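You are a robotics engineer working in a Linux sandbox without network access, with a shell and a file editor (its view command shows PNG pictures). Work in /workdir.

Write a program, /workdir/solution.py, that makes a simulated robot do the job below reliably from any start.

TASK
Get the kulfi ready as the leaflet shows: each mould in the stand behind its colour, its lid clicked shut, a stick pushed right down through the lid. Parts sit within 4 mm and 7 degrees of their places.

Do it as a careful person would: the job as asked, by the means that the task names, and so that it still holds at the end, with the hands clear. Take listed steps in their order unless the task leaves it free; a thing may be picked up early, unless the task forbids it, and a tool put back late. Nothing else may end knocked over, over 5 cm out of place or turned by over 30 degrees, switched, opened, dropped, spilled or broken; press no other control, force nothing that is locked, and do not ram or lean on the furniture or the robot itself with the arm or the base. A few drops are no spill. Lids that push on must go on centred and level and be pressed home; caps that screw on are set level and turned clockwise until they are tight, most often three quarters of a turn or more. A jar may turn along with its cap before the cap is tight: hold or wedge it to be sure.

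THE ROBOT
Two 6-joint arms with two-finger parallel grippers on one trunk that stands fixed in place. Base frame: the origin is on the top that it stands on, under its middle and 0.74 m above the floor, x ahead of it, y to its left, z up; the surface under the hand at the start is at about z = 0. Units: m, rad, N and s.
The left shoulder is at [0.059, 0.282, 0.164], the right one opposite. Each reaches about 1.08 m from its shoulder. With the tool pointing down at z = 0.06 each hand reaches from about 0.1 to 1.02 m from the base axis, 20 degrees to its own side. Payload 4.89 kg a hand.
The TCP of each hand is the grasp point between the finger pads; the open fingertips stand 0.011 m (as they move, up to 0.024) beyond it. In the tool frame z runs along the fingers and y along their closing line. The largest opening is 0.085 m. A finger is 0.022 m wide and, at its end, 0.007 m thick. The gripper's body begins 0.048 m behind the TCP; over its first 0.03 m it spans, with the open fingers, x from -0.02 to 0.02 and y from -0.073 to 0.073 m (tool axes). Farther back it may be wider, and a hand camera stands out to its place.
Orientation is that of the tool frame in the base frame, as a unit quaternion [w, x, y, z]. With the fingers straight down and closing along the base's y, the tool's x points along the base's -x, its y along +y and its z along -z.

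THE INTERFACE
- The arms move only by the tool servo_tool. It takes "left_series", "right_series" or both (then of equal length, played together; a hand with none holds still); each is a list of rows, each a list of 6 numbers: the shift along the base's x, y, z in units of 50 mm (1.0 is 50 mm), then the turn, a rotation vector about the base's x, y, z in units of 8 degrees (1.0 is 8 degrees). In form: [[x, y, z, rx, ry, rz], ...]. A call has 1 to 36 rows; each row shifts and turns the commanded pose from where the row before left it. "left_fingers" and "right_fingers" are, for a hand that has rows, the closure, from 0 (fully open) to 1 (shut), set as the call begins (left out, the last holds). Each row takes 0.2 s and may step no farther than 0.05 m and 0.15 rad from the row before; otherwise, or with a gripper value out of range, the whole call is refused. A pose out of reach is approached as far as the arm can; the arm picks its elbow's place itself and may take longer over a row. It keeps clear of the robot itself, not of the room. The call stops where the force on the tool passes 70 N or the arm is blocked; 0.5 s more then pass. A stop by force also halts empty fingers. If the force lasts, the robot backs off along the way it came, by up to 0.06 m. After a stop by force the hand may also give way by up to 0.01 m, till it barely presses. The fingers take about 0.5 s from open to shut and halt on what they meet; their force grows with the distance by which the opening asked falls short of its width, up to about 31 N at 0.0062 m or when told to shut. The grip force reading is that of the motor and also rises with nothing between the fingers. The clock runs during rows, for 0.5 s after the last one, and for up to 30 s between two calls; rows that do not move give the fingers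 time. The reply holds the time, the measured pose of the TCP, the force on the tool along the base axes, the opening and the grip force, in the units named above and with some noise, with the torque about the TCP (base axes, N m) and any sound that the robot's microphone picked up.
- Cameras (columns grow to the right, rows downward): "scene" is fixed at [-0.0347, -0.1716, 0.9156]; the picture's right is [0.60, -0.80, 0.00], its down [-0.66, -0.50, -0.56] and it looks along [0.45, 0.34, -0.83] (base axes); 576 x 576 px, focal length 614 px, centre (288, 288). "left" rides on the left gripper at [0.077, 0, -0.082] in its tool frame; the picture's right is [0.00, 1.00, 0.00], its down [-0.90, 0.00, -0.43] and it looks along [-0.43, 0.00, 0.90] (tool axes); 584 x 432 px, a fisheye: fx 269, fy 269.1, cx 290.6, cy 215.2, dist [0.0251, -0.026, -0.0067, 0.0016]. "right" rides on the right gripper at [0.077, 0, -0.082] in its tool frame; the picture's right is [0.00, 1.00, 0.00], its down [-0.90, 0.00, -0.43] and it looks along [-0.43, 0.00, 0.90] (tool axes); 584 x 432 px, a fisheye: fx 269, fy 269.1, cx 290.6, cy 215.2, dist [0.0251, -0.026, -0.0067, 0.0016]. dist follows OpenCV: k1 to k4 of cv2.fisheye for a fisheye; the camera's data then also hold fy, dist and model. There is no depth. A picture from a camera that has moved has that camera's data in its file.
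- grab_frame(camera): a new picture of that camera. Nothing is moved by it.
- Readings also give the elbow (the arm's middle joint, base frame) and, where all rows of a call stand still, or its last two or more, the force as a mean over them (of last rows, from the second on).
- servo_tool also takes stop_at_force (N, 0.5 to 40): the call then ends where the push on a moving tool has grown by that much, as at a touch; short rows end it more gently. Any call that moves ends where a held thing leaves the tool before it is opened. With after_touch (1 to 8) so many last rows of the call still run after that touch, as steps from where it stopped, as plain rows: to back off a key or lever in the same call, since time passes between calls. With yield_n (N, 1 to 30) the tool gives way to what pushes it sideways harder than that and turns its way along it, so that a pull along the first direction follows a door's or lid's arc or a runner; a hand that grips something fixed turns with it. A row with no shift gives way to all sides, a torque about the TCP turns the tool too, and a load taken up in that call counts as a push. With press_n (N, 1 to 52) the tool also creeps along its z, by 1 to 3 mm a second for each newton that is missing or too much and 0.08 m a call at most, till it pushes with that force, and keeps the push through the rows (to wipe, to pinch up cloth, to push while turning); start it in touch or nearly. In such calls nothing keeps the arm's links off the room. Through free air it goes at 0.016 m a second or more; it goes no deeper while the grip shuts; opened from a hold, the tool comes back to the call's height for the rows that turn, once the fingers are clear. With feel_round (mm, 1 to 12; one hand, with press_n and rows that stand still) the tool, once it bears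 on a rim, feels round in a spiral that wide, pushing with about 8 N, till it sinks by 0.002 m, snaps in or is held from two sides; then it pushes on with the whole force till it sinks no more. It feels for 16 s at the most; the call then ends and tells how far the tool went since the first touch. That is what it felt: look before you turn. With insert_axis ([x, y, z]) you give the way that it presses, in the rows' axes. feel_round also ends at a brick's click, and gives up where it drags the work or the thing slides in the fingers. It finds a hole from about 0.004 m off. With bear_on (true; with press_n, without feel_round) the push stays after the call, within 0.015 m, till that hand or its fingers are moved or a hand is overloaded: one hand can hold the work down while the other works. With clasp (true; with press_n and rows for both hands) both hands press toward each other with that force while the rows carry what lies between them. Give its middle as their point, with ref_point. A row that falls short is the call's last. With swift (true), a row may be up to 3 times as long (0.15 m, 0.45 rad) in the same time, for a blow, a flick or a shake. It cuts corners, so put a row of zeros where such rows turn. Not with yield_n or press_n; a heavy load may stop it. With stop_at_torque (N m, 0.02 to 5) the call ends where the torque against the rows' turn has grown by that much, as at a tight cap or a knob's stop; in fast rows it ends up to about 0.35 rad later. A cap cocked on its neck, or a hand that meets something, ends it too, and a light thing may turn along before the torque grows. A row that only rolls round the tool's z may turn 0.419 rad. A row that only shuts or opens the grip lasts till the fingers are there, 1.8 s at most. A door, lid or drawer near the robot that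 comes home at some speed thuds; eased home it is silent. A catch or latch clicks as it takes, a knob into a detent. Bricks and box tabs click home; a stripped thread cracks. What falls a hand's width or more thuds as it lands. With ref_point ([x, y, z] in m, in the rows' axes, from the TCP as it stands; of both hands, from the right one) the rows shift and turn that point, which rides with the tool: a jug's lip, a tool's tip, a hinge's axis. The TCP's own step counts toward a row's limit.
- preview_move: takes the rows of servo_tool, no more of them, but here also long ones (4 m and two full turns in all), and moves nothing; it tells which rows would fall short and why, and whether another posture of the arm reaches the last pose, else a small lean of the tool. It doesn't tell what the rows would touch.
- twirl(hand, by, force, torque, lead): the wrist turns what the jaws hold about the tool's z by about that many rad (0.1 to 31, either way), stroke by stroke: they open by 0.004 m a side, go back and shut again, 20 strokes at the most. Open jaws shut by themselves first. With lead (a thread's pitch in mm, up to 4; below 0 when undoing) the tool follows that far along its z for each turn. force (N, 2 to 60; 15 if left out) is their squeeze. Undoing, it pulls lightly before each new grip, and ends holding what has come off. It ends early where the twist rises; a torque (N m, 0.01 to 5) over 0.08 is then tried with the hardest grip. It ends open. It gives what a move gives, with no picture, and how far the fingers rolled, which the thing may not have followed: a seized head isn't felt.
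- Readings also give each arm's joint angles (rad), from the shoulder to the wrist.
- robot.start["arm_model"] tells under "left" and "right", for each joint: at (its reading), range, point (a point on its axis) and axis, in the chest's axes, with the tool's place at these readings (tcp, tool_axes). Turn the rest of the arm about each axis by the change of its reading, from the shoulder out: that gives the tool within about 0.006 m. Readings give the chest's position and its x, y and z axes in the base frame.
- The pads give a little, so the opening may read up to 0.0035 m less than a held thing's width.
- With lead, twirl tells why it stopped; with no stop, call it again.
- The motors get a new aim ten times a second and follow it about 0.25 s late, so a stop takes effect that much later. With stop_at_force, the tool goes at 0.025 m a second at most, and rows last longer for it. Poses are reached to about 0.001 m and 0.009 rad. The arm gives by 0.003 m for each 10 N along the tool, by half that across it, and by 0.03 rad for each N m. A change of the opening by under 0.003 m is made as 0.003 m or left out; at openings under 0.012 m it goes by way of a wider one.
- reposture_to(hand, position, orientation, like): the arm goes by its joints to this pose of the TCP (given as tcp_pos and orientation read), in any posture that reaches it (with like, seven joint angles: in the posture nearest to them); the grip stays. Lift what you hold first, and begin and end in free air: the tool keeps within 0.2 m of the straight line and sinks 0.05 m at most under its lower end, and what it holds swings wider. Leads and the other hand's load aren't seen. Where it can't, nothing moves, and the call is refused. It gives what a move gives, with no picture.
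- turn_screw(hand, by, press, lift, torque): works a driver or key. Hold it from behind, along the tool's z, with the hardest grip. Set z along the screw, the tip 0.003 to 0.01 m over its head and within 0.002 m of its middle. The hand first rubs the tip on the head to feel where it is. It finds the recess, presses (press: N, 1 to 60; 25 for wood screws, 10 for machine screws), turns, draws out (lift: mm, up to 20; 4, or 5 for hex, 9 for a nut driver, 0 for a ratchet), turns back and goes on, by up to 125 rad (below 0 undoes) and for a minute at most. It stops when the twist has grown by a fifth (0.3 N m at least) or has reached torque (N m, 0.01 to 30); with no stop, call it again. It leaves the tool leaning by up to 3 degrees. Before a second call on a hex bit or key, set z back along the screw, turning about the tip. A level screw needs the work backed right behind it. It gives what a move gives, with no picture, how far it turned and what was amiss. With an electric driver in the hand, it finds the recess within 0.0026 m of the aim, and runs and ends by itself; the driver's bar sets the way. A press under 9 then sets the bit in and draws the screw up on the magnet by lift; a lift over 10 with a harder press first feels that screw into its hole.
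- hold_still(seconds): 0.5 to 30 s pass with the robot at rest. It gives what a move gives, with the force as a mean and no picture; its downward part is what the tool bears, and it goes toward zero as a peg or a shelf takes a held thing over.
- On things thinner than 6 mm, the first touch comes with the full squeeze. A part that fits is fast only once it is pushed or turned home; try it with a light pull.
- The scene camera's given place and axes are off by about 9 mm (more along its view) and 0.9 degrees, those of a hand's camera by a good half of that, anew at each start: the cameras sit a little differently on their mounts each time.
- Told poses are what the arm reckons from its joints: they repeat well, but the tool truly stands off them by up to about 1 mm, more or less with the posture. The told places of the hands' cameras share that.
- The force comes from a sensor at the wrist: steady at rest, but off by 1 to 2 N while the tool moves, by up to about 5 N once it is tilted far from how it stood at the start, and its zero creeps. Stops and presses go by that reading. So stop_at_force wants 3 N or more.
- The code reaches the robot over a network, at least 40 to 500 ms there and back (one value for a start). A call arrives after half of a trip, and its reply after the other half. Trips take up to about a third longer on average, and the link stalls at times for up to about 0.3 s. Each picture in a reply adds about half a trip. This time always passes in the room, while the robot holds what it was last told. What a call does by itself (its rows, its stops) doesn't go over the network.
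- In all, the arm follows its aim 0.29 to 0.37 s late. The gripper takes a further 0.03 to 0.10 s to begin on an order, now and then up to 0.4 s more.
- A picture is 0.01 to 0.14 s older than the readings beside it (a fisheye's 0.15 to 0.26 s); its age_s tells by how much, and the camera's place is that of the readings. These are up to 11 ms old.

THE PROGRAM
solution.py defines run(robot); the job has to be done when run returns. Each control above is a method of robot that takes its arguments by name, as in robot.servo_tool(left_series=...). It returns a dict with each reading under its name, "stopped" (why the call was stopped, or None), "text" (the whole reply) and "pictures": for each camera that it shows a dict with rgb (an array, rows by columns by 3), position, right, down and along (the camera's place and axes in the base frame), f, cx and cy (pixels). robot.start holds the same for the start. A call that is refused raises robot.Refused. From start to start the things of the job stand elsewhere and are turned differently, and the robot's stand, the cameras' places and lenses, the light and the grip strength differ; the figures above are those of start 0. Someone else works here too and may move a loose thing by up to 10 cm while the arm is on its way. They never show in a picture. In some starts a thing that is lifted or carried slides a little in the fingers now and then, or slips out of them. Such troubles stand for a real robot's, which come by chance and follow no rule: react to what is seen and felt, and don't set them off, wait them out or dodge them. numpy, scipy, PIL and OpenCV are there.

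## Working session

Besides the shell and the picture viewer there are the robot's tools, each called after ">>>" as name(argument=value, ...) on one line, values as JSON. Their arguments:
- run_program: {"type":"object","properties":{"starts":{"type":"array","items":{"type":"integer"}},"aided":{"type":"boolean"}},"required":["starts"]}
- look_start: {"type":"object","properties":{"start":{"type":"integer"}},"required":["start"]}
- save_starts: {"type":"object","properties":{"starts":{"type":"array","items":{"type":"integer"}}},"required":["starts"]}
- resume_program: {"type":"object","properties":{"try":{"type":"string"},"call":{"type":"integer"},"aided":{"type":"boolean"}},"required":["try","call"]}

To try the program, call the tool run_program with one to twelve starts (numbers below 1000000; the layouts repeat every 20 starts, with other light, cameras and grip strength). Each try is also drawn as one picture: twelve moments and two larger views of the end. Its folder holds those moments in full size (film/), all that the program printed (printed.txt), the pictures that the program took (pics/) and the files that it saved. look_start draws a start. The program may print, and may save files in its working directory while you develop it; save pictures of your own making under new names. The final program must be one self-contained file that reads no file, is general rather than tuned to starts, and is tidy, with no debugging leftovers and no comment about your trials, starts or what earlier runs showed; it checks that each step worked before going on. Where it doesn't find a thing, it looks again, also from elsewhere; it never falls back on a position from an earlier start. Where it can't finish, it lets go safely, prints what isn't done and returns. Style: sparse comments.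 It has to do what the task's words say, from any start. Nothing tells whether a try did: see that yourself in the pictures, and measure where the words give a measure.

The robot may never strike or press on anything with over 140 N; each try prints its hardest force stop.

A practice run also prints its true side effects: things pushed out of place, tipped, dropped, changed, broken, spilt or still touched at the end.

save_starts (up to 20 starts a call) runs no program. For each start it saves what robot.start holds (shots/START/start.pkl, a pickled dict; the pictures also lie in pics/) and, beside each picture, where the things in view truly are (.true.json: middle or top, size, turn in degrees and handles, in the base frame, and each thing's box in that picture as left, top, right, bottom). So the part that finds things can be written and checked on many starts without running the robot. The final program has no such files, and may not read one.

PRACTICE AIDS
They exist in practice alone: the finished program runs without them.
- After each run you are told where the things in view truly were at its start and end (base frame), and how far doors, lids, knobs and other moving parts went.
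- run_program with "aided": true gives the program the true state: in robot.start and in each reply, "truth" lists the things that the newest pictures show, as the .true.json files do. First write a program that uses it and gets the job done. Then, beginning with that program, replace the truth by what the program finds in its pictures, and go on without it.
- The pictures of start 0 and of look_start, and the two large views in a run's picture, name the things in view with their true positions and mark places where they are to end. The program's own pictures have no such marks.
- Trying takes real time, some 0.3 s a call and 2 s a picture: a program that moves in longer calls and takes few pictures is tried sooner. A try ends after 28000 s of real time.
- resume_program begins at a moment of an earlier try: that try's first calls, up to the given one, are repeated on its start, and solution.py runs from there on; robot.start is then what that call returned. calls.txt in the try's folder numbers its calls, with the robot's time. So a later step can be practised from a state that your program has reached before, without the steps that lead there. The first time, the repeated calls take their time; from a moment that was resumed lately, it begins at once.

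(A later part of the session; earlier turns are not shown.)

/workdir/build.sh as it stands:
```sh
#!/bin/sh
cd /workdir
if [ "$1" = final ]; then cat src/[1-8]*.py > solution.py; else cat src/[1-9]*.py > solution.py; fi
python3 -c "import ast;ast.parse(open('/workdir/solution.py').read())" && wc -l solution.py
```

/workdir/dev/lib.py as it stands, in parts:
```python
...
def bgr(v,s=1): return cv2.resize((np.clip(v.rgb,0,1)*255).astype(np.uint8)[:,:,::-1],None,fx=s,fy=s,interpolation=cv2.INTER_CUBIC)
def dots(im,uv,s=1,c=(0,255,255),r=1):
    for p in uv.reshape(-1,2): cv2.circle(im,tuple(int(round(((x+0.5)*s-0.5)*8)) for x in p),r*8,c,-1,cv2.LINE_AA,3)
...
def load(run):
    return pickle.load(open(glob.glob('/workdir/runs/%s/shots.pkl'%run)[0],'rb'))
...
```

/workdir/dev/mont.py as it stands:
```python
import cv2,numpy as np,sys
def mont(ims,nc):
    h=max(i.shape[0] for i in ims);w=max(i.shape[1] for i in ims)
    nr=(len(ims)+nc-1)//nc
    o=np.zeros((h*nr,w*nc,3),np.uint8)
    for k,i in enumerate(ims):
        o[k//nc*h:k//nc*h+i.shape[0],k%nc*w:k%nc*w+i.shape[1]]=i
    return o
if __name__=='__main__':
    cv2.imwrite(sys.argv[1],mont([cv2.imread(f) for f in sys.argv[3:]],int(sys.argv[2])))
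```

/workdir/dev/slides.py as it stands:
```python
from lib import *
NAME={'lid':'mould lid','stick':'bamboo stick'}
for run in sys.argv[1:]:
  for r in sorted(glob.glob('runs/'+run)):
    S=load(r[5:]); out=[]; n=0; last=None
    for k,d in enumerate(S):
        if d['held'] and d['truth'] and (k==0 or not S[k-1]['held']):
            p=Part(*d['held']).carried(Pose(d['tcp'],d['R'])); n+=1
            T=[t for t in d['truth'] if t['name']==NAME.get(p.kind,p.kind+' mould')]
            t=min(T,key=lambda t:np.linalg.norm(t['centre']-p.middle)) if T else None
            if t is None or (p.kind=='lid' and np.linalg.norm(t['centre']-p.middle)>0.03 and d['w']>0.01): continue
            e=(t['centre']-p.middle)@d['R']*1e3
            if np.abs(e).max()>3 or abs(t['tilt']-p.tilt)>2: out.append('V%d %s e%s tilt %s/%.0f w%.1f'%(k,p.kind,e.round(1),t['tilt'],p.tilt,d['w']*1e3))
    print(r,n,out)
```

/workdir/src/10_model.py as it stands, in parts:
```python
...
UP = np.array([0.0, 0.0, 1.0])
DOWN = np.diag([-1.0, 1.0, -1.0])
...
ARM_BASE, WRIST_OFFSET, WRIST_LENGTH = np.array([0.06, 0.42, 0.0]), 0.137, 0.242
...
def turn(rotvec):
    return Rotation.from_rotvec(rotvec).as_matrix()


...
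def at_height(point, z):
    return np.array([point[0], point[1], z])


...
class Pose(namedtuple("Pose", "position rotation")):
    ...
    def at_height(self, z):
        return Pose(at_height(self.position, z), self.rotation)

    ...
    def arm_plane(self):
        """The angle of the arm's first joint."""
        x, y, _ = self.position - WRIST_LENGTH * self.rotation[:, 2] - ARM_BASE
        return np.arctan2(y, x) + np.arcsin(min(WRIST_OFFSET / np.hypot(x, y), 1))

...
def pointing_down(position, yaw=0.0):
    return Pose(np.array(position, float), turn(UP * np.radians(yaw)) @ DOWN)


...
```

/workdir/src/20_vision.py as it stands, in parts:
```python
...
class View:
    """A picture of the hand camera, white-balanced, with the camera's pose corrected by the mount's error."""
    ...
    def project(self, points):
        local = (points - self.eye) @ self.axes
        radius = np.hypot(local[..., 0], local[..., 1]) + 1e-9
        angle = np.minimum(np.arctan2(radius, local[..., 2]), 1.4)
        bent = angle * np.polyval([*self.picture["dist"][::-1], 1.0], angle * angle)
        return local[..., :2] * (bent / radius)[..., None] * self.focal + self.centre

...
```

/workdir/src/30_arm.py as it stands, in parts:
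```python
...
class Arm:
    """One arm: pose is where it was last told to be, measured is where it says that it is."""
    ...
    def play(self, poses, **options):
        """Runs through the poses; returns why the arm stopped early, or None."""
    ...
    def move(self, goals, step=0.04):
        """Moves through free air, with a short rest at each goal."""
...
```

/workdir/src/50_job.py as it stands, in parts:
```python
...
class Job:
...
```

>>> run_program(starts=[21,23,24,26,28,32,33,34,37,39], aided=true)

```text
start 21: the program ran to its end; ended at 552 s after 446 calls; force stops 0; side effects: none; picture: runs/010_start21/film.png
truly, at the start (base frame, m): kulfi stand middle [0.345, 0.206, 0.022], turned -92.0 degrees; green mould middle [0.399, 0.485, 0.046], turned -82.0 degrees; bamboo stick middle [0.427, 0.029, 0.064], turned -90.0 degrees; green mould middle [0.279, 0.543, 0.046], turned -82.0 degrees; bamboo stick middle [0.427, -0.007, 0.064], turned -90.0 degrees; orange mould middle [0.302, 0.393, 0.046], turned -82.0 degrees; bamboo stick middle [0.427, -0.043, 0.064], turned -90.0 degrees; orange mould middle [0.388, 0.56, 0.046], turned -82.0 degrees; bamboo stick middle [0.427, -0.079, 0.064], turned -90.0 degrees; pink mould middle [0.29, 0.468, 0.046], turned -82.0 degrees; bamboo stick middle [0.427, -0.115, 0.064], turned -90.0 degrees; pink mould middle [0.41, 0.409, 0.046], turned -82.0 degrees; bamboo stick middle [0.427, -0.151, 0.064], turned -90.0 degrees; mould lid middle [0.259, 0.019, 0.016], turned 90.0 degrees; mould lid middle [0.259, -0.061, 0.016], turned 90.0 degrees; mould lid middle [0.259, -0.141, 0.016], turned 90.0 degrees
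truly, at the end (base frame, m): kulfi stand middle [0.345, 0.206, 0.022], turned -93.0 degrees; green mould middle [0.393, 0.278, 0.045], turned -89.0 degrees; bamboo stick middle [0.393, 0.278, 0.083], turned -30.0 degrees; green mould middle [0.321, 0.281, 0.045], turned -81.0 degrees; bamboo stick middle [0.32, 0.281, 0.083], turned -30.0 degrees; orange mould middle [0.39, 0.203, 0.045], turned -81.0 degrees; bamboo stick middle [0.39, 0.203, 0.083], turned 179.0 degrees; orange mould middle [0.317, 0.207, 0.045], turned -82.0 degrees; bamboo stick middle [0.317, 0.207, 0.083], turned -30.0 degrees; pink mould middle [0.284, 0.521, 0.028], turned -32.0 degrees; bamboo stick middle [0.387, 0.128, 0.083], turned -150.0 degrees; pink mould middle [0.386, 0.128, 0.045], turned -81.0 degrees; bamboo stick middle [0.427, -0.151, 0.064], turned -90.0 degrees; mould lid middle [0.321, 0.281, 0.079], turned 90.0 degrees; mould lid middle [0.317, 0.207, 0.079], turned 113.0 degrees; mould lid middle [0.259, -0.141, 0.016], turned 90.0 degrees
mould ('green', 0) the green isn't where it was
mould ('pink', 1) stopped in row 5 (left hand): the held thing left the tool; the commanded pose is now the measured one
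mould ('pink', 1) the pink isn't where it was
mould ('pink', 1) the pink isn't where it was

start 23: the program crashed; ended at 374 s after 414 calls; force stops 0; side effects: kulfi mango0 lid is still touched; picture: runs/010_start23/film.png
truly, at the start (base frame, m): kulfi stand middle [0.223, 0.162, 0.022], turned -93.0 degrees; green mould middle [0.312, 0.435, 0.046], turned -89.0 degrees; bamboo stick middle [0.327, -0.021, 0.064], turned -90.0 degrees; green mould middle [0.201, 0.51, 0.046], turned -89.0 degrees; bamboo stick middle [0.327, -0.057, 0.064], turned -90.0 degrees; orange mould middle [0.203, 0.358, 0.046], turned -89.0 degrees; bamboo stick middle [0.327, -0.093, 0.064], turned -90.0 degrees; orange mould middle [0.311, 0.511, 0.046], turned -89.0 degrees; bamboo stick middle [0.327, -0.129, 0.064], turned -90.0 degrees; pink mould middle [0.202, 0.434, 0.046], turned -89.0 degrees; bamboo stick middle [0.327, -0.165, 0.064], turned -90.0 degrees; pink mould middle [0.313, 0.359, 0.046], turned -89.0 degrees; bamboo stick middle [0.327, -0.201, 0.064], turned -90.0 degrees; mould lid middle [0.159, -0.031, 0.016], turned 90.0 degrees; mould lid middle [0.159, -0.111, 0.016], turned 90.0 degrees; mould lid middle [0.159, -0.191, 0.016], turned 90.0 degrees
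truly, at the end (base frame, m): kulfi stand middle [0.223, 0.162, 0.022], turned -93.0 degrees; green mould middle [0.272, 0.234, 0.045], turned -85.0 degrees; bamboo stick middle [0.327, -0.021, 0.064], turned -90.0 degrees; green mould middle [0.199, 0.239, 0.045], turned -39.0 degrees; orange mould middle [0.266, 0.16, 0.045], turned -105.0 degrees; bamboo stick middle [0.327, -0.093, 0.064], turned -90.0 degrees; orange mould middle [0.311, 0.511, 0.046], turned -89.0 degrees; bamboo stick middle [0.327, -0.129, 0.064], turned -90.0 degrees; pink mould middle [0.192, 0.089, 0.045], turned -45.0 degrees; bamboo stick middle [0.327, -0.165, 0.064], turned -90.0 degrees; pink mould middle [0.262, 0.085, 0.045], turned -87.0 degrees; bamboo stick middle [0.327, -0.201, 0.064], turned -90.0 degrees; mould lid middle [0.199, 0.239, 0.079], turned 89.0 degrees; mould lid middle [0.32, 0.075, 0.01], turned 65.0 degrees; mould lid middle [0.159, -0.19, 0.044], turned 90.0 degrees; mould lid middle [0.272, 0.234, 0.079], turned 90.0 degrees
mould ('orange', 1) no clear way
mould ('orange', 1) no clear way
mould ('orange', 1) no clear way
lid ('pink', 0) there is no lid to press
lid ('pink', 1) no way to put the lid in
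lid ('pink', 1) no way to put the lid in
lid ('pink', 1) no way to put the lid in
Traceback (most recent call last):
  File "solution.py", line 1249, in run
    try: _run0(_Spy(robot))
         ~~~~~^^^^^^^^^^^^^
  File "solution.py", line 1155, in run
    job.look_from(pointing_down(OVERVIEWS[0]))
    ~~~~~~~~~~~~~^^^^^^^^^^^^^^^^^^^^^^^^^^^^^
  File "solution.py", line 870, in look_from
    self.travel(pose)
    ~~~~~~~~~~~^^^^^^
  File "solution.py", line 867, in travel
    raise Setback("no clear way")
<run_path>.Setback: no clear way

start 24: the program ran to its end; ended at 536 s after 474 calls; force stops 0; side effects: none; picture: runs/010_start24/film.png
truly, at the start (base frame, m): kulfi stand middle [0.347, 0.2, 0.022], turned -81.0 degrees; green mould middle [0.396, 0.484, 0.046], turned -87.0 degrees; bamboo stick middle [0.427, 0.029, 0.064], turned -90.0 degrees; green mould middle [0.281, 0.553, 0.046], turned -87.0 degrees; bamboo stick middle [0.427, -0.007, 0.064], turned -90.0 degrees; orange mould middle [0.291, 0.402, 0.046], turned -87.0 degrees; bamboo stick middle [0.427, -0.043, 0.064], turned -90.0 degrees; orange mould middle [0.391, 0.56, 0.046], turned -87.0 degrees; bamboo stick middle [0.427, -0.079, 0.064], turned -90.0 degrees; pink mould middle [0.286, 0.477, 0.046], turned -87.0 degrees; bamboo stick middle [0.427, -0.115, 0.064], turned -90.0 degrees; pink mould middle [0.4, 0.408, 0.046], turned -87.0 degrees; bamboo stick middle [0.427, -0.151, 0.064], turned -90.0 degrees; mould lid middle [0.259, 0.019, 0.016], turned 90.0 degrees; mould lid middle [0.259, -0.061, 0.016], turned 90.0 degrees; mould lid middle [0.259, -0.141, 0.016], turned 90.0 degrees
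truly, at the end (base frame, m): kulfi stand middle [0.347, 0.2, 0.022], turned -81.0 degrees; green mould middle [0.379, 0.282, 0.045], turned -88.0 degrees; bamboo stick middle [0.379, 0.282, 0.083], turned -30.0 degrees; green mould middle [0.309, 0.271, 0.045], turned -86.0 degrees; bamboo stick middle [0.309, 0.272, 0.083], turned -135.0 degrees; orange mould middle [0.391, 0.208, 0.045], turned -86.0 degrees; bamboo stick middle [0.391, 0.208, 0.083], turned -45.0 degrees; orange mould middle [0.32, 0.197, 0.045], turned -87.0 degrees; bamboo stick middle [0.32, 0.197, 0.083], turned -30.0 degrees; pink mould middle [0.331, 0.122, 0.045], turned -86.0 degrees; bamboo stick middle [0.403, 0.132, 0.083], turned -150.0 degrees; pink mould middle [0.403, 0.132, 0.045], turned -86.0 degrees; bamboo stick middle [0.331, 0.122, 0.083], turned -90.0 degrees; mould lid middle [0.309, 0.271, 0.079], turned 90.0 degrees; mould lid middle [0.32, 0.197, 0.079], turned 75.0 degrees; mould lid middle [0.331, 0.122, 0.079], turned 75.0 degrees

start 26: the program ran to its end; ended at 569 s after 506 calls; force stops 0; side effects: none; picture: runs/010_start26/film.png
truly, at the start (base frame, m): kulfi stand middle [0.273, 0.211, 0.022], turned -95.0 degrees; green mould middle [0.36, 0.473, 0.046], turned -91.0 degrees; bamboo stick middle [0.365, 0.042, 0.064], turned -85.0 degrees; green mould middle [0.252, 0.551, 0.046], turned -91.0 degrees; bamboo stick middle [0.369, 0.006, 0.064], turned -85.0 degrees; orange mould middle [0.248, 0.399, 0.046], turned -91.0 degrees; bamboo stick middle [0.372, -0.03, 0.064], turned -85.0 degrees; orange mould middle [0.362, 0.549, 0.046], turned -91.0 degrees; bamboo stick middle [0.375, -0.066, 0.064], turned -85.0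 degrees; pink mould middle [0.25, 0.475, 0.046], turned -91.0 degrees; bamboo stick middle [0.378, -0.102, 0.064], turned -85.0 degrees; pink mould middle [0.358, 0.397, 0.046], turned -91.0 degrees; bamboo stick middle [0.381, -0.138, 0.064], turned -85.0 degrees; mould lid middle [0.199, 0.017, 0.016], turned 95.0 degrees; mould lid middle [0.206, -0.063, 0.016], turned 95.0 degrees; mould lid middle [0.213, -0.143, 0.016], turned 95.0 degrees
truly, at the end (base frame, m): kulfi stand middle [0.273, 0.211, 0.022], turned -95.0 degrees; green mould middle [0.324, 0.282, 0.045], turned -92.0 degrees; bamboo stick middle [0.324, 0.282, 0.083], turned -41.0 degrees; green mould middle [0.253, 0.289, 0.045], turned -90.0 degrees; bamboo stick middle [0.253, 0.289, 0.083], turned -20.0 degrees; orange mould middle [0.318, 0.208, 0.045], turned -109.0 degrees; bamboo stick middle [0.318, 0.208, 0.083], turned -41.0 degrees; orange mould middle [0.245, 0.214, 0.045], turned -91.0 degrees; bamboo stick middle [0.246, 0.214, 0.083], turned -41.0 degrees; pink mould middle [0.239, 0.139, 0.045], turned -62.0 degrees; bamboo stick middle [0.311, 0.133, 0.083], turned -23.0 degrees; pink mould middle [0.311, 0.133, 0.045], turned -93.0 degrees; bamboo stick middle [0.238, 0.139, 0.083], turned -84.0 degrees; mould lid middle [0.253, 0.289, 0.079], turned 96.0 degrees; mould lid middle [0.245, 0.214, 0.079], turned 125.0 degrees; mould lid middle [0.239, 0.139, 0.079], turned 126.0 degrees

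start 28: the program ran to its end; ended at 585 s after 500 calls; force stops 0; side effects: none; picture: runs/010_start28/film.png
truly, at the start (base frame, m): kulfi stand middle [0.297, 0.175, 0.022], turned 165.0 degrees; green mould middle [0.341, 0.446, 0.046], turned -83.0 degrees; bamboo stick middle [0.377, -0.021, 0.064], turned -90.0 degrees; green mould middle [0.223, 0.509, 0.046], turned -83.0 degrees; bamboo stick middle [0.377, -0.057, 0.064], turned -90.0 degrees; orange mould middle [0.244, 0.345, 0.046], turned 171.0 degrees; bamboo stick middle [0.377, -0.093, 0.064], turned -90.0 degrees; orange mould middle [0.347, 0.523, 0.046], turned 152.0 degrees; bamboo stick middle [0.377, -0.129, 0.064], turned -90.0 degrees; pink mould middle [0.232, 0.433, 0.046], turned -83.0 degrees; bamboo stick middle [0.377, -0.165, 0.064], turned -90.0 degrees; pink mould middle [0.356, 0.358, 0.046], turned 36.0 degrees; bamboo stick middle [0.377, -0.201, 0.064], turned -90.0 degrees; mould lid middle [0.209, -0.031, 0.016], turned 90.0 degrees; mould lid middle [0.209, -0.111, 0.016], turned 90.0 degrees; mould lid middle [0.209, -0.191, 0.016], turned 90.0 degrees
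truly, at the end (base frame, m): kulfi stand middle [0.297, 0.175, 0.022], turned 165.0 degrees; green mould middle [0.36, 0.114, 0.045], turned -83.0 degrees; bamboo stick middle [0.359, 0.114, 0.083], turned -150.0 degrees; green mould middle [0.378, 0.183, 0.045], turned -10.0 degrees; bamboo stick middle [0.378, 0.183, 0.083], turned -151.0 degrees; orange mould middle [0.287, 0.133, 0.045], turned -161.0 degrees; bamboo stick middle [0.288, 0.133, 0.083], turned -45.0 degrees; orange mould middle [0.304, 0.203, 0.045], turned 152.0 degrees; bamboo stick middle [0.305, 0.203, 0.083], turned -29.0 degrees; pink mould middle [0.231, 0.222, 0.045], turned -83.0 degrees; bamboo stick middle [0.215, 0.151, 0.083], turned -32.0 degrees; pink mould middle [0.215, 0.152, 0.045], turned 36.0 degrees; bamboo stick middle [0.232, 0.222, 0.083], turned -90.0 degrees; mould lid middle [0.378, 0.183, 0.079], turned 105.0 degrees; mould lid middle [0.304, 0.203, 0.079], turned 105.0 degrees; mould lid middle [0.231, 0.222, 0.079], turned 105.0 degrees

start 32: the program ran to its end; ended at 530 s after 451 calls; force stops 0; side effects: none; picture: runs/010_start32/film.png
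truly, at the start (base frame, m): kulfi stand middle [0.257, 0.201, 0.022], turned -92.0 degrees; green mould middle [0.346, 0.468, 0.046], turned -83.0 degrees; bamboo stick middle [0.377, 0.029, 0.064], turned -90.0 degrees; green mould middle [0.228, 0.53, 0.046], turned -83.0 degrees; bamboo stick middle [0.377, -0.007, 0.064], turned -90.0 degrees; orange mould middle [0.246, 0.379, 0.046], turned -83.0 degrees; bamboo stick middle [0.377, -0.043, 0.064], turned -90.0 degrees; orange mould middle [0.337, 0.543, 0.046], turned -83.0 degrees; bamboo stick middle [0.377, -0.079, 0.064], turned -90.0 degrees; pink mould middle [0.237, 0.455, 0.046], turned -83.0 degrees; bamboo stick middle [0.377, -0.115, 0.064], turned -90.0 degrees; pink mould middle [0.355, 0.392, 0.046], turned -83.0 degrees; bamboo stick middle [0.377, -0.151, 0.064], turned -90.0 degrees; mould lid middle [0.209, 0.019, 0.016], turned 90.0 degrees; mould lid middle [0.209, -0.061, 0.016], turned 90.0 degrees; mould lid middle [0.209, -0.141, 0.016], turned 90.0 degrees
truly, at the end (base frame, m): kulfi stand middle [0.257, 0.201, 0.022], turned -92.0 degrees; green mould middle [0.305, 0.274, 0.045], turned -82.0 degrees; bamboo stick middle [0.306, 0.274, 0.083], turned -30.0 degrees; green mould middle [0.232, 0.278, 0.045], turned -44.0 degrees; bamboo stick middle [0.232, 0.278, 0.083], turned -30.0 degrees; orange mould middle [0.302, 0.199, 0.045], turned -82.0 degrees; bamboo stick middle [0.301, 0.2, 0.083], turned -140.0 degrees; orange mould middle [0.337, 0.543, 0.046], turned -83.0 degrees; bamboo stick middle [0.3, 0.125, 0.083], turned -30.0 degrees; pink mould middle [0.226, 0.127, 0.045], turned -71.0 degrees; bamboo stick middle [0.227, 0.127, 0.083], turned -30.0 degrees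; pink mould middle [0.299, 0.125, 0.045], turned -77.0 degrees; bamboo stick middle [0.377, -0.152, 0.064], turned -91.0 degrees; mould lid middle [0.232, 0.278, 0.079], turned 90.0 degrees; mould lid middle [0.299, 0.125, 0.079], turned 90.0 degrees; mould lid middle [0.209, -0.141, 0.016], turned 90.0 degrees
mould ('green', 1) stopped in row 4 (left hand): the held thing left the tool; the commanded pose is now the measured one
mould ('orange', 1) no clear way
mould ('orange', 1) no clear way
mould ('orange', 1) no clear way

start 33: the program ran to its end; ended at 566 s after 479 calls; force stops 0; side effects: none; picture: runs/010_start33/film.png
truly, at the start (base frame, m): kulfi stand middle [0.333, 0.06, 0.022], turned -96.0 degrees; green mould middle [0.401, 0.325, 0.046], turned -91.0 degrees; bamboo stick middle [0.427, -0.121, 0.064], turned -90.0 degrees; green mould middle [0.293, 0.403, 0.046], turned -91.0 degrees; bamboo stick middle [0.427, -0.157, 0.064], turned -90.0 degrees; orange mould middle [0.29, 0.251, 0.046], turned -91.0 degrees; bamboo stick middle [0.427, -0.193, 0.064], turned -90.0 degrees; orange mould middle [0.403, 0.401, 0.046], turned -91.0 degrees; bamboo stick middle [0.427, -0.229, 0.064], turned -90.0 degrees; pink mould middle [0.298, 0.317, 0.046], turned -105.0 degrees; bamboo stick middle [0.427, -0.265, 0.064], turned -90.0 degrees; pink mould middle [0.4, 0.249, 0.046], turned -91.0 degrees; bamboo stick middle [0.427, -0.301, 0.064], turned -90.0 degrees; mould lid middle [0.259, -0.131, 0.016], turned 90.0 degrees; mould lid middle [0.259, -0.211, 0.016], turned 90.0 degrees; mould lid middle [0.259, -0.291, 0.016], turned 90.0 degrees
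truly, at the end (base frame, m): kulfi stand middle [0.334, 0.06, 0.022], turned -96.0 degrees; green mould middle [0.385, 0.13, 0.045], turned -91.0 degrees; bamboo stick middle [0.385, 0.129, 0.083], turned -31.0 degrees; green mould middle [0.314, 0.138, 0.045], turned -91.0 degrees; bamboo stick middle [0.314, 0.137, 0.083], turned -135.0 degrees; orange mould middle [0.378, 0.056, 0.045], turned -121.0 degrees; bamboo stick middle [0.378, 0.056, 0.083], turned -151.0 degrees; orange mould middle [0.306, 0.064, 0.045], turned -91.0 degrees; bamboo stick middle [0.306, 0.064, 0.083], turned -29.0 degrees; pink mould middle [0.298, -0.012, 0.045], turned -105.0 degrees; bamboo stick middle [0.369, -0.019, 0.083], turned -150.0 degrees; pink mould middle [0.369, -0.019, 0.045], turned -90.0 degrees; bamboo stick middle [0.298, -0.012, 0.083], turned -90.0 degrees; mould lid middle [0.314, 0.138, 0.079], turned 90.0 degrees; mould lid middle [0.306, 0.064, 0.079], turned 105.0 degrees; mould lid middle [0.298, -0.012, 0.079], turned 120.0 degrees

start 34: the program ran to its end; ended at 565 s after 487 calls; force stops 0; side effects: none; picture: runs/010_start34/film.png
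truly, at the start (base frame, m): kulfi stand middle [0.337, 0.196, 0.022], turned -95.0 degrees; green mould middle [0.398, 0.456, 0.046], turned -95.0 degrees; bamboo stick middle [0.427, 0.029, 0.064], turned -90.0 degrees; green mould middle [0.295, 0.54, 0.046], turned -95.0 degrees; bamboo stick middle [0.427, -0.007, 0.064], turned -90.0 degrees; orange mould middle [0.283, 0.389, 0.046], turned -95.0 degrees; bamboo stick middle [0.427, -0.043, 0.064], turned -90.0 degrees; orange mould middle [0.404, 0.532, 0.046], turned -95.0 degrees; bamboo stick middle [0.427, -0.079, 0.064], turned -90.0 degrees; pink mould middle [0.289, 0.465, 0.046], turned -95.0 degrees; bamboo stick middle [0.427, -0.115, 0.064], turned -90.0 degrees; pink mould middle [0.381, 0.375, 0.046], turned 113.0 degrees; bamboo stick middle [0.427, -0.151, 0.064], turned -90.0 degrees; mould lid middle [0.259, 0.019, 0.016], turned 90.0 degrees; mould lid middle [0.259, -0.061, 0.016], turned 90.0 degrees; mould lid middle [0.259, -0.141, 0.016], turned 90.0 degrees
truly, at the end (base frame, m): kulfi stand middle [0.337, 0.196, 0.022], turned -95.0 degrees; green mould middle [0.388, 0.267, 0.045], turned -95.0 degrees; bamboo stick middle [0.388, 0.267, 0.083], turned 6.0 degrees; green mould middle [0.316, 0.273, 0.045], turned -103.0 degrees; bamboo stick middle [0.315, 0.273, 0.083], turned -135.0 degrees; orange mould middle [0.382, 0.193, 0.045], turned -95.0 degrees; bamboo stick middle [0.382, 0.193, 0.083], turned -45.0 degrees; orange mould middle [0.31, 0.199, 0.045], turned -94.0 degrees; bamboo stick middle [0.311, 0.199, 0.083], turned -150.0 degrees; pink mould middle [0.303, 0.123, 0.045], turned -94.0 degrees; bamboo stick middle [0.427, -0.115, 0.064], turned -74.0 degrees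; pink mould middle [0.375, 0.118, 0.045], turned 114.0 degrees; bamboo stick middle [0.374, 0.118, 0.083], turned -90.0 degrees; mould lid middle [0.316, 0.273, 0.079], turned 90.0 degrees; mould lid middle [0.31, 0.199, 0.079], turned 120.0 degrees; mould lid middle [0.303, 0.123, 0.079], turned 120.0 degrees
stick ('pink', 0) stopped in row 6 (left hand): the held thing left the tool; the commanded pose is now the measured one
stick ('pink', 1) no stick is left
stick ('pink', 1) no stick is left
stick ('pink', 1) no stick is left

start 37: the program ran to its end; ended at 647 s after 498 calls; force stops 0; side effects: none; picture: runs/010_start37/film.png
truly, at the start (base frame, m): kulfi stand middle [0.344, 0.105, 0.022], turned -97.0 degrees; green mould middle [0.393, 0.363, 0.046], turned -92.0 degrees; bamboo stick middle [0.427, -0.071, 0.064], turned -90.0 degrees; green mould middle [0.286, 0.443, 0.046], turned -92.0 degrees; bamboo stick middle [0.427, -0.107, 0.064], turned -90.0 degrees; orange mould middle [0.28, 0.291, 0.046], turned -92.0 degrees; bamboo stick middle [0.427, -0.143, 0.064], turned -90.0 degrees; orange mould middle [0.396, 0.439, 0.046], turned -92.0 degrees; bamboo stick middle [0.427, -0.179, 0.064], turned -90.0 degrees; pink mould middle [0.283, 0.367, 0.046], turned -92.0 degrees; bamboo stick middle [0.427, -0.215, 0.064], turned -90.0 degrees; pink mould middle [0.39, 0.287, 0.046], turned -92.0 degrees; bamboo stick middle [0.427, -0.251, 0.064], turned -90.0 degrees; mould lid middle [0.259, -0.081, 0.016], turned 90.0 degrees; mould lid middle [0.259, -0.161, 0.016], turned 90.0 degrees; mould lid middle [0.259, -0.241, 0.016], turned 90.0 degrees
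truly, at the end (base frame, m): kulfi stand middle [0.344, 0.105, 0.022], turned -97.0 degrees; green mould middle [0.396, 0.176, 0.045], turned -91.0 degrees; bamboo stick middle [0.396, 0.176, 0.083], turned -150.0 degrees; green mould middle [0.233, 0.451, 0.027], turned -103.0 degrees; bamboo stick middle [0.388, 0.101, 0.083], turned -27.0 degrees; orange mould middle [0.387, 0.101, 0.045], turned -92.0 degrees; bamboo stick middle [0.317, 0.11, 0.083], turned -30.0 degrees; orange mould middle [0.317, 0.109, 0.045], turned -98.0 degrees; bamboo stick middle [0.38, 0.027, 0.083], turned -150.0 degrees; pink mould middle [0.308, 0.035, 0.045], turned -92.0 degrees; bamboo stick middle [0.308, 0.035, 0.083], turned -150.0 degrees; pink mould middle [0.379, 0.026, 0.045], turned -92.0 degrees; bamboo stick middle [0.427, -0.25, 0.064], turned -90.0 degrees; mould lid middle [0.387, 0.101, 0.079], turned 105.0 degrees; mould lid middle [0.379, 0.026, 0.079], turned 105.0 degrees; mould lid middle [0.259, -0.241, 0.016], turned 90.0 degrees
mould ('green', 1) stopped in row 7 (left hand): the held thing left the tool; the commanded pose is now the measured one
mould ('green', 1) the green isn't where it was
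mould ('green', 1) the green isn't where it was

start 39: the program ran to its end; ended at 550 s after 489 calls; force stops 0; side effects: none; picture: runs/010_start39/film.png
truly, at the start (base frame, m): kulfi stand middle [0.276, 0.165, 0.022], turned -90.0 degrees; green mould middle [0.357, 0.432, 0.046], turned -88.0 degrees; bamboo stick middle [0.377, -0.021, 0.064], turned -90.0 degrees; green mould middle [0.245, 0.504, 0.046], turned -88.0 degrees; bamboo stick middle [0.377, -0.057, 0.064], turned -90.0 degrees; orange mould middle [0.25, 0.352, 0.046], turned -88.0 degrees; bamboo stick middle [0.377, -0.093, 0.064], turned -90.0 degrees; orange mould middle [0.355, 0.508, 0.046], turned -88.0 degrees; bamboo stick middle [0.377, -0.129, 0.064], turned -90.0 degrees; pink mould middle [0.247, 0.428, 0.046], turned -88.0 degrees; bamboo stick middle [0.377, -0.165, 0.064], turned -90.0 degrees; pink mould middle [0.36, 0.356, 0.046], turned -88.0 degrees; bamboo stick middle [0.377, -0.201, 0.064], turned -90.0 degrees; mould lid middle [0.209, -0.031, 0.016], turned 90.0 degrees; mould lid middle [0.209, -0.111, 0.016], turned 90.0 degrees; mould lid middle [0.209, -0.191, 0.016], turned 90.0 degrees
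truly, at the end (base frame, m): kulfi stand middle [0.276, 0.165, 0.022], turned -90.0 degrees; green mould middle [0.321, 0.239, 0.045], turned -87.0 degrees; bamboo stick middle [0.322, 0.239, 0.083], turned -29.0 degrees; green mould middle [0.249, 0.24, 0.045], turned -73.0 degrees; bamboo stick middle [0.249, 0.24, 0.083], turned -150.0 degrees; orange mould middle [0.32, 0.164, 0.045], turned -57.0 degrees; bamboo stick middle [0.32, 0.163, 0.083], turned -45.0 degrees; orange mould middle [0.249, 0.164, 0.045], turned -88.0 degrees; bamboo stick middle [0.249, 0.164, 0.083], turned -135.0 degrees; pink mould middle [0.249, 0.089, 0.045], turned -87.0 degrees; bamboo stick middle [0.32, 0.089, 0.083], turned -45.0 degrees; pink mould middle [0.321, 0.09, 0.045], turned -88.0 degrees; bamboo stick middle [0.249, 0.089, 0.083], turned -90.0 degrees; mould lid middle [0.249, 0.24, 0.079], turned 90.0 degrees; mould lid middle [0.249, 0.164, 0.079], turned 120.0 degrees; mould lid middle [0.249, 0.089, 0.079], turned 90.0 degrees
```

```bash
cd /workdir && python3 dev/slides.py '010_*' | cut -c1-400; for s in 21 32 34 37; do echo "== $s"; grep -B4 -A9 "held thing left" runs/010_start$s/log.txt | grep -v "plan_\|>> recover\|!! " | head -11| sed 's/^ *//; s/tilt0.0 //g' | cut -c1-190; done
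```

```text
runs/010_start21 15 ['V65 stick e[-3.  -0.4 -0. ] tilt 0/0 w5.3']
runs/010_start23 10 ['V40 lid e[ 0.3  0.  -3.3] tilt 7/0 w48.8']
runs/010_start24 18 []
runs/010_start26 18 []
runs/010_start28 18 []
runs/010_start32 15 ['V62 stick e[ 3.6  0.6 -0.1] tilt 1/0 w5.3']
runs/010_start33 18 []
runs/010_start34 17 []
runs/010_start37 15 ['V69 stick e[-3.2 -0.4  0. ] tilt 0/0 w5.1']
runs/010_start39 18 []
== 21
#148 t189 rows2  -> (289.9 467.4 79.3) w41.4 g38 F[1.3, -0.5, 0.6]  
>> seat_mould [[pink, 1]] call 148
#151 t190 rows17  -> (289.9 466.1 167.7) w0.0 g27 F[0.1, -0.4, -0.5] stopped in row 5 (left hand): the held thing left the tool; the comman 
#152 t192 rows2  -> (289.9 465.8 167.8) w14.1 g0 F[0.3, -0.4, -0.4]  
#153 t193 rows4  -> (289.8 465.6 227.8) w14.1 g0 F[0.8, -0.9, -0.7]  
>> survey [pink] call 153
#155 t198 rows16  -> (289.6 129.9 359.5) w14.1 g0 F[0.4, 0.2, 0.4]  
LOOK V31 P[(289.6 129.9 359.5) lean0,-0 tw0] held None orange mould [0.316, 0.208, 0.045] t0 z[0.008, 0.082] | pink mould [0.385, 0.129, 0.045] t0 z[0.008, 0.082]
find_standing_moulds [V31] -> [orange[(315.9 205.6 83.0) s0.68], green[(320.0 279.9 83.0) s0.67], pink[(383.6 127.9 83.0) s0.67], green[(391.4 277.0 83.0) s0.66], orange[(388.0 201.8 83.0) s
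>> pick [pink[(276.0 499.3 83.0) s0.49]] call 156
== 32
#55 t76 rows2  -> (227.9 529.5 79.3) w41.6 g35 F[0.3, 0.4, 0.6]  
>> seat_mould [[green, 1]] call 55
#58 t77 rows15  -> (227.9 528.9 168.8) w0.0 g29 F[0.4, 0.9, 0.9] stopped in row 4 (left hand): the held thing left the tool; the comman 
#59 t79 rows2  -> (227.9 528.9 168.7) w13.9 g0 F[0.7, 0.3, -0.3]  
#60 t80 rows4  -> (227.9 528.6 229.0) w13.9 g0 F[0.2, -0.4, 0.8]  
>> survey [green] call 60
#62 t85 rows18  -> (289.2 130.6 359.7) w13.9 g0 F[-1.5, 0.0, 0.0]  
LOOK V13 P[(289.2 130.6 359.7) lean0,0 tw0] held None bamboo stick [0.377, 0.029, 0.064] t0 z[0.009, 0.119] | bamboo stick [0.377, -0.007, 0.064] t0 z[0.009, 0.119]
find_standing_moulds [V13] -> [orange[(335.8 543.0 83.0) s0.78], orange[(245.2 378.2 83.0) s0.72], green[(302.8 272.9 83.0) s0.70], green[(227.3 530.1 83.0) s0.65], pink[(353.4 390.9 83.0) s
>> pick [green[(227.3 530.1 83.0) s0.65]] call 63
== 34
LOOK V75 P[(430.1 -112.7 106.2) lean-0,-0 tw60] held None bamboo stick [0.428, -0.114, 0.064] t0 z[0.009, 0.119] | bamboo stick [0.428, -0.15, 0.064] t0 z[0.009, 0.119]
fit_stick [[V73, V74, V75], stick[(429.6 -113.2 119.0) s0.36]] -> stick[(429.1 -113.8 119.0) s0.36] 
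#436 t502 rows2 {'stop_at_force': 5} -> (429.8 -113.8 106.4) w24.9 g0 F[0.5, 0.0, -0.3]  
#437 t504 rows2  -> (429.6 -113.7 106.4) w5.1 g36 F[-0.5, 0.5, 0.2]  
#438 t505 rows6  -> (429.5 -113.4 146.6) w0.0 g31 F[0.3, -0.5, -0.7] stopped in row 6 (left hand): the held thing left the tool; the comman 
#439 t507 rows2  -> (429.5 -113.4 146.5) w14.1 g0 F[0.4, -0.4, -0.9]  
#440 t508 rows4  -> (429.2 -113.5 206.2) w14.1 g0 F[0.3, 0.2, -0.5]  
>> survey [stick] call 440
#442 t512 rows16  -> (289.8 129.9 359.9) w14.1 g0 F[0.8, -0.7, -0.7]  
LOOK V76 P[(289.8 129.9 359.9) lean0,-0 tw-0] held None mould lid [0.303, 0.123, 0.079] t0 z[0.072, 0.085] | bamboo stick [0.311, 0.199, 0.083] t1 z[0.028, 0.138]
>> pick [stick[(429.0 -152.3 119.0) s0.57]] call 443
== 37
#53 t89 rows2  -> (286.0 444.0 79.4) w42.0 g41 F[0.4, -0.5, 0.3]  
>> seat_mould [[green, 1]] call 53
#56 t92 rows15  -> (296.6 372.4 168.4) w0.0 g33 F[0.6, 0.0, 0.1] stopped in row 7 (left hand): the held thing left the tool; the comman thud
#57 t94 rows2  -> (296.9 372.3 168.4) w14.1 g0 F[0.2, -0.2, 0.2]  
#58 t96 rows4  -> (296.9 372.3 228.2) w14.1 g0 F[0.3, -0.5, -0.5]  
>> survey [green] call 58
#60 t100 rows14  -> (289.5 129.3 360.0) w14.1 g0 F[-0.3, 0.0, 0.0]  
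LOOK V13 P[(289.5 129.3 360.0) lean0,0 tw0] held None green mould [0.397, 0.175, 0.045] t0 z[0.008, 0.082] | kulfi stand [0.344, 0.105, 0.022] t0 z[0.0, 0.044]
find_standing_moulds [V13] -> [orange[(395.2 438.7 83.0) s0.75], orange[(280.8 292.7 83.0) s0.69], green[(395.0 174.8 83.0) s0.69], pink[(388.9 286.6 83.0) s0.64], pink[(281.7 367.7 83.0) s0
>> pick [green[(215.7 419.7 83.0) s0.46]] call 61
```

```bash
cd /workdir && for s in 23 32; do echo "== $s"; grep -B7 "!! pick no clear" runs/010_start$s/log.txt | head -8 | sed 's/^ *//; s/tilt0.0 //g' | cut -c1-220; done; grep -B34 "there is no lid" runs/010_start23/log.txt | grep -v "plan_\|check_hold"| sed 's/^ *//; s/tilt0.0 //g' | cut -c1-200;  grep -A8 ">> shut_lid.*pink, 1" runs/010_start23/log.txt | head -8 | cut -c1-200
```

```text
== 23
#100 t116 rows5  -> (265.7 160.7 132.8) w56.0 g0 F[0.6, 0.5, 0.0]  
#102 t118 rows5  -> (274.3 158.4 137.8) w56.0 g0 F[0.0, 0.0, 0.1]  
LOOK V18 P[(274.3 158.4 137.8) lean9,33 tw-15] held None orange mould [0.266, 0.16, 0.045] t1 z[0.008, 0.083] | green mould [0.271, 0.234, 0.045] t0 z[0.008, 0.082]
fit [[V18], orange[(267.1 160.3 82.0) s0.00]] -> orange[(267.1 161.0 82.0) s0.80] 
>> pick [orange[(311.4 509.7 83.0) s0.74]] call 103
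>> plan_grasp [orange[(311.4 509.7 83.0) s0.74]] call 103
plan_grasp  -> G[[0. 1. 0.] 0 0.062] 
!! pick no clear way
== 32
#114 t134 rows5  -> (299.9 199.5 124.4) w55.4 g0 F[-0.4, 0.5, 0.0]  
#116 t136 rows5  -> (323.7 199.7 133.3) w55.4 g0 F[-0.2, 0.5, 0.6]  
LOOK V21 P[(323.7 199.7 133.3) lean-0,15 tw-0] held None orange mould [0.302, 0.199, 0.045] t0 z[0.008, 0.082] | green mould [0.305, 0.274, 0.045] t0 z[0.008, 0.082]
fit [[V21], orange[(300.5 199.7 82.0) s0.00]] -> orange[(299.9 199.0 82.0) s0.76] 
>> pick [orange[(335.8 543.0 83.0) s0.78]] call 117
>> plan_grasp [orange[(335.8 543.0 83.0) s0.78]] call 117
plan_grasp  -> G[[0. 1. 0.] -15 0.062] 
!! pick no clear way
#246 t281 rows3  -> (266.5 162.0 128.6) w0.0 g25 F[1.2, 0.3, 0.4]  
>> pick [lid[(159.6 -110.3 22.0) s0.82]] call 246
#249 t284 rows13  -> (194.2 -110.5 61.4) w68.4 g0 F[1.0, -0.5, 1.1]  
LOOK V38 P[(194.2 -110.5 61.4) lean-0,0 tw-0] held None mould lid [0.159, -0.111, 0.016] t0 z[0.009, 0.022] | mould lid [0.159, -0.191, 0.016] t0 z[0.009, 0.022]
fit [[V38], lid[(159.6 -110.3 22.0) s0.82]] -> lid[(159.1 -110.4 22.0) s0.79] 
#252 t286 rows5  -> (159.3 -110.5 53.7) w68.4 g0 F[1.7, 0.3, 1.3]  
#253 t288 rows6 {'stop_at_force': 5} -> (158.9 -110.2 31.4) w68.4 g0 F[1.7, 0.5, 1.2]  
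LOOK V39 P[(158.9 -110.2 31.4) lean-0,0 tw-0] held None mould lid [0.159, -0.111, 0.016] t0 z[0.009, 0.022] | mould lid [0.159, -0.191, 0.016] t0 z[0.009, 0.022]
fit [[V38, V39], lid[(159.1 -110.4 22.0) s0.79]] -> lid[(158.9 -110.4 22.0) s0.72] 
#255 t290 rows2  -> (158.9 -110.2 31.3) w48.8 g31 F[1.2, 0.2, 1.7]  
>> shut_lid [[pink, 0]] call 255
#259 t294 rows13  -> (309.1 112.1 129.3) w48.8 g31 F[1.1, -0.3, 1.2]  
LOOK V40 P[(309.1 112.1 129.3) lean-0,-0 tw30] held lid[(-0.1 0.0 9.3) tilt0.3 s0.72] mould lid [0.309, 0.112, 0.117] t7 z[0.108, 0.126] | pink mould [0.262, 0.084, 0.045] t0 z[0.008, 0.082]
fit [[V40], lid[(309.2 112.1 120.0) tilt0.3 s0.72]] -> lid[(312.4 113.9 117.7) tilt3.3 s0.39] 
fit [[V40], pink[(262.7 85.2 82.0) s0.00]] -> pink[(262.5 85.3 82.0) s0.65] 
rim_middle [V40, (262.5 85.3 82.0)] -> (262.9 85.3 82.0) 
#262 t296 rows6  -> (260.3 84.2 111.9) w48.4 g30 F[0.7, 0.3, 0.8]  
#263 t299 rows10 {'stop_at_force': 3} -> (260.5 84.2 102.1) w48.4 g30 F[0.3, 0.4, 1.1]  
#264 t300 rows4 {'stop_at_force': 6} -> (260.6 83.7 100.9) w48.0 g30 F[0.8, 0.7, 0.3] stopped in row 3 (left hand): the force on the tool changed by as much 
#265 t302 rows4  -> (260.7 83.3 97.1) w48.0 g29 F[1.5, -0.1, 13.1]  
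#266 t303 rows1  -> (260.0 84.2 97.5) w48.0 g28 F[0.4, -0.3, 1.2]  
>> release [0.035] call 266
#267 t304 rows2  -> (260.0 84.2 97.5) w62.0 g0 F[0.4, -0.3, 0.2]  
#268 t306 rows4  -> (259.9 84.2 132.4) w62.0 g0 F[1.5, -0.1, 0.1]  
>> point_at [(262.9 85.3 85.0), [pink, 0], 0.012] call 268
#271 t308 rows9  -> (263.3 86.1 121.6) w0.0 g23 F[1.7, -0.3, 0.9]  
point_at  -> P[(262.9 85.3 109.0) lean0,-0 tw0] 
#272 t310 rows6 {'stop_at_force': 5} -> (263.6 85.1 99.1) w0.0 g23 F[0.6, 0.4, 1.5]  
!! shut_lid there is no lid to press
>> shut_lid [[pink, 1]] call 315
>> plan_placing [(190.8 89.6 85.0), [pink, 1], 0.035, 0.7] call 315
      preview row 1, 2, 3, 4 (row 1: the arm would meet the other arm; short by 0.046 m and 0.0 rad; another posture of the arm reaches the last pose)
      preview row 1, 2, 3, 4 (row 1: the arm would meet the other arm; short by 0.046 m and 0.0 rad; another posture of the arm reaches the last pose)
      preview row 1, 2, 3 (row 1: the arm would meet the other arm; short by 0.046 m and 0.0 rad; another posture of the arm reaches the last pose)
      preview row 1, 2, 3, 4 (row 1: the arm would meet the other arm; short by 0.046 m and 0.0 rad; another posture of the arm reaches the last pose)
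      preview row 1, 2, 3 (row 1: the arm would meet the other arm; short by 0.046 m and 0.0 rad; another posture of the arm reaches the last pose)
      preview row 1, 2, 3, 4 (row 1: the arm would meet the other arm; short by 0.046 m and 0.0 rad; another posture of the arm reaches the last pose)
```

```bash
cd /workdir && grep -B6 -A3 "blocked" runs/007_start3/log.txt | cut -c1-230 | head -24; cat > dev/extra.py <<'E'
def run(robot):
    job=Job(robot); other=Arm(robot,'right'); out=[]
    other.move([other.pose.at_height(0.42), pointing_down((0.40,-0.27,0.40))])
    R=turn(np.array([0,0,1.])*np.radians(-60))@turn(np.array([0,1.,0])*np.radians(85))@DOWN
    goal=Pose(np.array([0.20,0.02,0.13]),R)
    def go(arm,goals):
        ps=[];a=arm.pose
        for g in goals:
            rv=Rotation.from_matrix(g.rotation@a.rotation.T).as_rotvec(); n=int(max(np.linalg.norm(rv)/0.12,np.linalg.norm(g.position-a.position)/0.04))+1
            ps+=[Pose(a.position+(g.position-a.position)*(k+1)/n,turn(rv*(k+1)/n)@a.rotation) for k in range(n)]; a=g
        print(arm.play(ps+[a,a])); print(arm.measured.position); arm.pose=arm.measured
    go(other,[goal.at_height(0.35),goal])
    job.arm.move([job.arm.pose.at_height(0.38)])
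    for p in [(0.6,0.45,0.35),(0.40,0.45,0.3),(0.33,0.45,0.22),(0.31,0.51,0.2),(0.33,0.42,0.35)]:
        try: job.arm.move([pointing_down(p)])
        except Setback as e: print(e)
        r=robot.grab_frame(camera='right'); h=robot.hold_still(seconds=0.5)
        out.append((r['pictures']['right'],h['left_joint angles'],p)); print(p,h['left_joint angles'],np.degrees(job.arm.pose.arm_plane()))
    _pk.dump(out,open('sh.pkl','wb'))
E
./build.sh
```

```text
>> plan_grasp [green[(200.3 508.5 83.0) tilt0.0 s0.66]] call 44
    plan_grasp  -> G[[0. 1. 0.] 15 0.062] 
      #57 t67 rows12  -> (224.8 507.4 123.0) w62.0 g0 F[0.1, 0.8, -0.2]  
    LOOK V11 P[(224.8 507.4 123.0) lean0,15 tw0] held None green mould [0.201, 0.51, 0.046] t0 z[0.009, 0.083] | pink mould [0.202, 0.434, 0.046] t0 z[0.009, 0.083]
    fit [[V11], green[(200.3 508.5 83.0) tilt0.0 s0.66]] -> green[(201.5 509.1 83.0) tilt0.0 s0.81] 
      #60 t69 rows5  -> (201.9 508.8 115.8) w62.0 g0 F[-0.1, 0.2, -0.3]  
      #61 t71 rows9 {'stop_at_force': 5} -> (201.8 508.7 82.2) w62.0 g0 F[0.1, -0.3, -0.5] stopped in row 9 (left hand): the arm was blocked (upper arm on someth 
!! pick stopped in row 9 (left hand): the arm was blocked (upper arm on something outside); the commanded pose is now the measured one
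>> recover [] call 61
      #62 t73 rows2  -> (201.8 508.7 82.4) w76.0 g0 F[0.1, 0.0, -0.2]  
      #63 t74 rows4  -> (201.5 508.4 109.0) w76.0 g0 F[-0.9, 0.6, -0.2]  
1251 solution.py
```

>>> run_program(starts=[0], aided=true)

```text
start 0: the program ran to its end; ended at 25 s after 18 calls; force stops 0; side effects: none; picture: runs/011_start0/film.png
truly, at the start (base frame, m): kulfi stand middle [0.317, 0.206, 0.022], turned -100.0 degrees; green mould middle [0.398, 0.467, 0.046], turned -89.0 degrees; bamboo stick middle [0.427, 0.029, 0.064], turned -90.0 degrees; green mould middle [0.287, 0.541, 0.046], turned -89.0 degrees; bamboo stick middle [0.427, -0.007, 0.064], turned -90.0 degrees; orange mould middle [0.289, 0.389, 0.046], turned -89.0 degrees; bamboo stick middle [0.427, -0.043, 0.064], turned -90.0 degrees; orange mould middle [0.397, 0.543, 0.046], turned -89.0 degrees; bamboo stick middle [0.427, -0.079, 0.064], turned -90.0 degrees; pink mould middle [0.288, 0.465, 0.046], turned -89.0 degrees; bamboo stick middle [0.427, -0.115, 0.064], turned -90.0 degrees; pink mould middle [0.41, 0.388, 0.046], turned 38.0 degrees; bamboo stick middle [0.427, -0.151, 0.064], turned -90.0 degrees; mould lid middle [0.259, 0.019, 0.016], turned 90.0 degrees; mould lid middle [0.259, -0.061, 0.016], turned 90.0 degrees; mould lid middle [0.259, -0.141, 0.016], turned 90.0 degrees
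truly, at the end (base frame, m): kulfi stand middle [0.317, 0.206, 0.022], turned -100.0 degrees; green mould middle [0.398, 0.467, 0.046], turned -89.0 degrees; bamboo stick middle [0.427, 0.029, 0.064], turned -90.0 degrees; green mould middle [0.287, 0.541, 0.046], turned -89.0 degrees; bamboo stick middle [0.427, -0.007, 0.064], turned -90.0 degrees; orange mould middle [0.289, 0.389, 0.046], turned -89.0 degrees; bamboo stick middle [0.427, -0.043, 0.064], turned -90.0 degrees; orange mould middle [0.397, 0.543, 0.046], turned -89.0 degrees; bamboo stick middle [0.427, -0.079, 0.064], turned -90.0 degrees; pink mould middle [0.288, 0.465, 0.046], turned -89.0 degrees; bamboo stick middle [0.427, -0.115, 0.064], turned -90.0 degrees; pink mould middle [0.41, 0.388, 0.046], turned 38.0 degrees; bamboo stick middle [0.427, -0.151, 0.064], turned -90.0 degrees; mould lid middle [0.259, 0.019, 0.016], turned 90.0 degrees; mould lid middle [0.259, -0.061, 0.016], turned 90.0 degrees; mould lid middle [0.259, -0.141, 0.016], turned 90.0 degrees
None
[0.2004 0.0193 0.1306]
(0.6, 0.45, 0.35) [-0.305, 0.075, 0.0, 1.487, 1.562, 1.573, -0.304] 17.861665056685958
(0.4, 0.45, 0.3) [-0.489, -0.431, 0.0, 2.023, 1.593, 1.573, -0.489] 28.684590470620865
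(0.33, 0.45, 0.22) [-0.623, -0.637, 0.0, 2.32, 1.684, 1.573, -0.621] 36.586538165937235
(0.31, 0.51, 0.2) [-0.873, -0.653, 0.0, 2.375, 1.724, 1.573, -0.871] 50.83807276087734
(0.33, 0.42, 0.35) [-0.517, -0.625, 0.0, 1.981, 1.358, 1.573, -0.515] 30.465907292867115
```

```bash
cd /workdir && cat > dev/t14.py <<'E'
from lib import *
D=pickle.load(open('runs/011_start0/sh.pkl','rb')); ims=[]
for pic,j,p in D[:4]:
    v=View(pic,np.zeros(6),np.ones(3)*1.3,pointing_down((5,5,5)),0.085); im=bgr(v,1.5)
    R=turn(UP*-j[0])
    for r,c in ((0.06,(0,255,0)),(0.088,(0,0,255))):
        P=np.array([[r*np.sin(a),-s,0.164-r*np.cos(a)] for a in np.linspace(-1.5,1.5,15) for s in (0.08,0.138,0.215)])
        dots(im,v.project(ARM_BASE+P@R.T),1.5,c)
    ims.append(im)
cv2.imwrite('dev/m1.png',mont(ims,2))
E
python3 dev/t14.py
```

```text
(no output)
```

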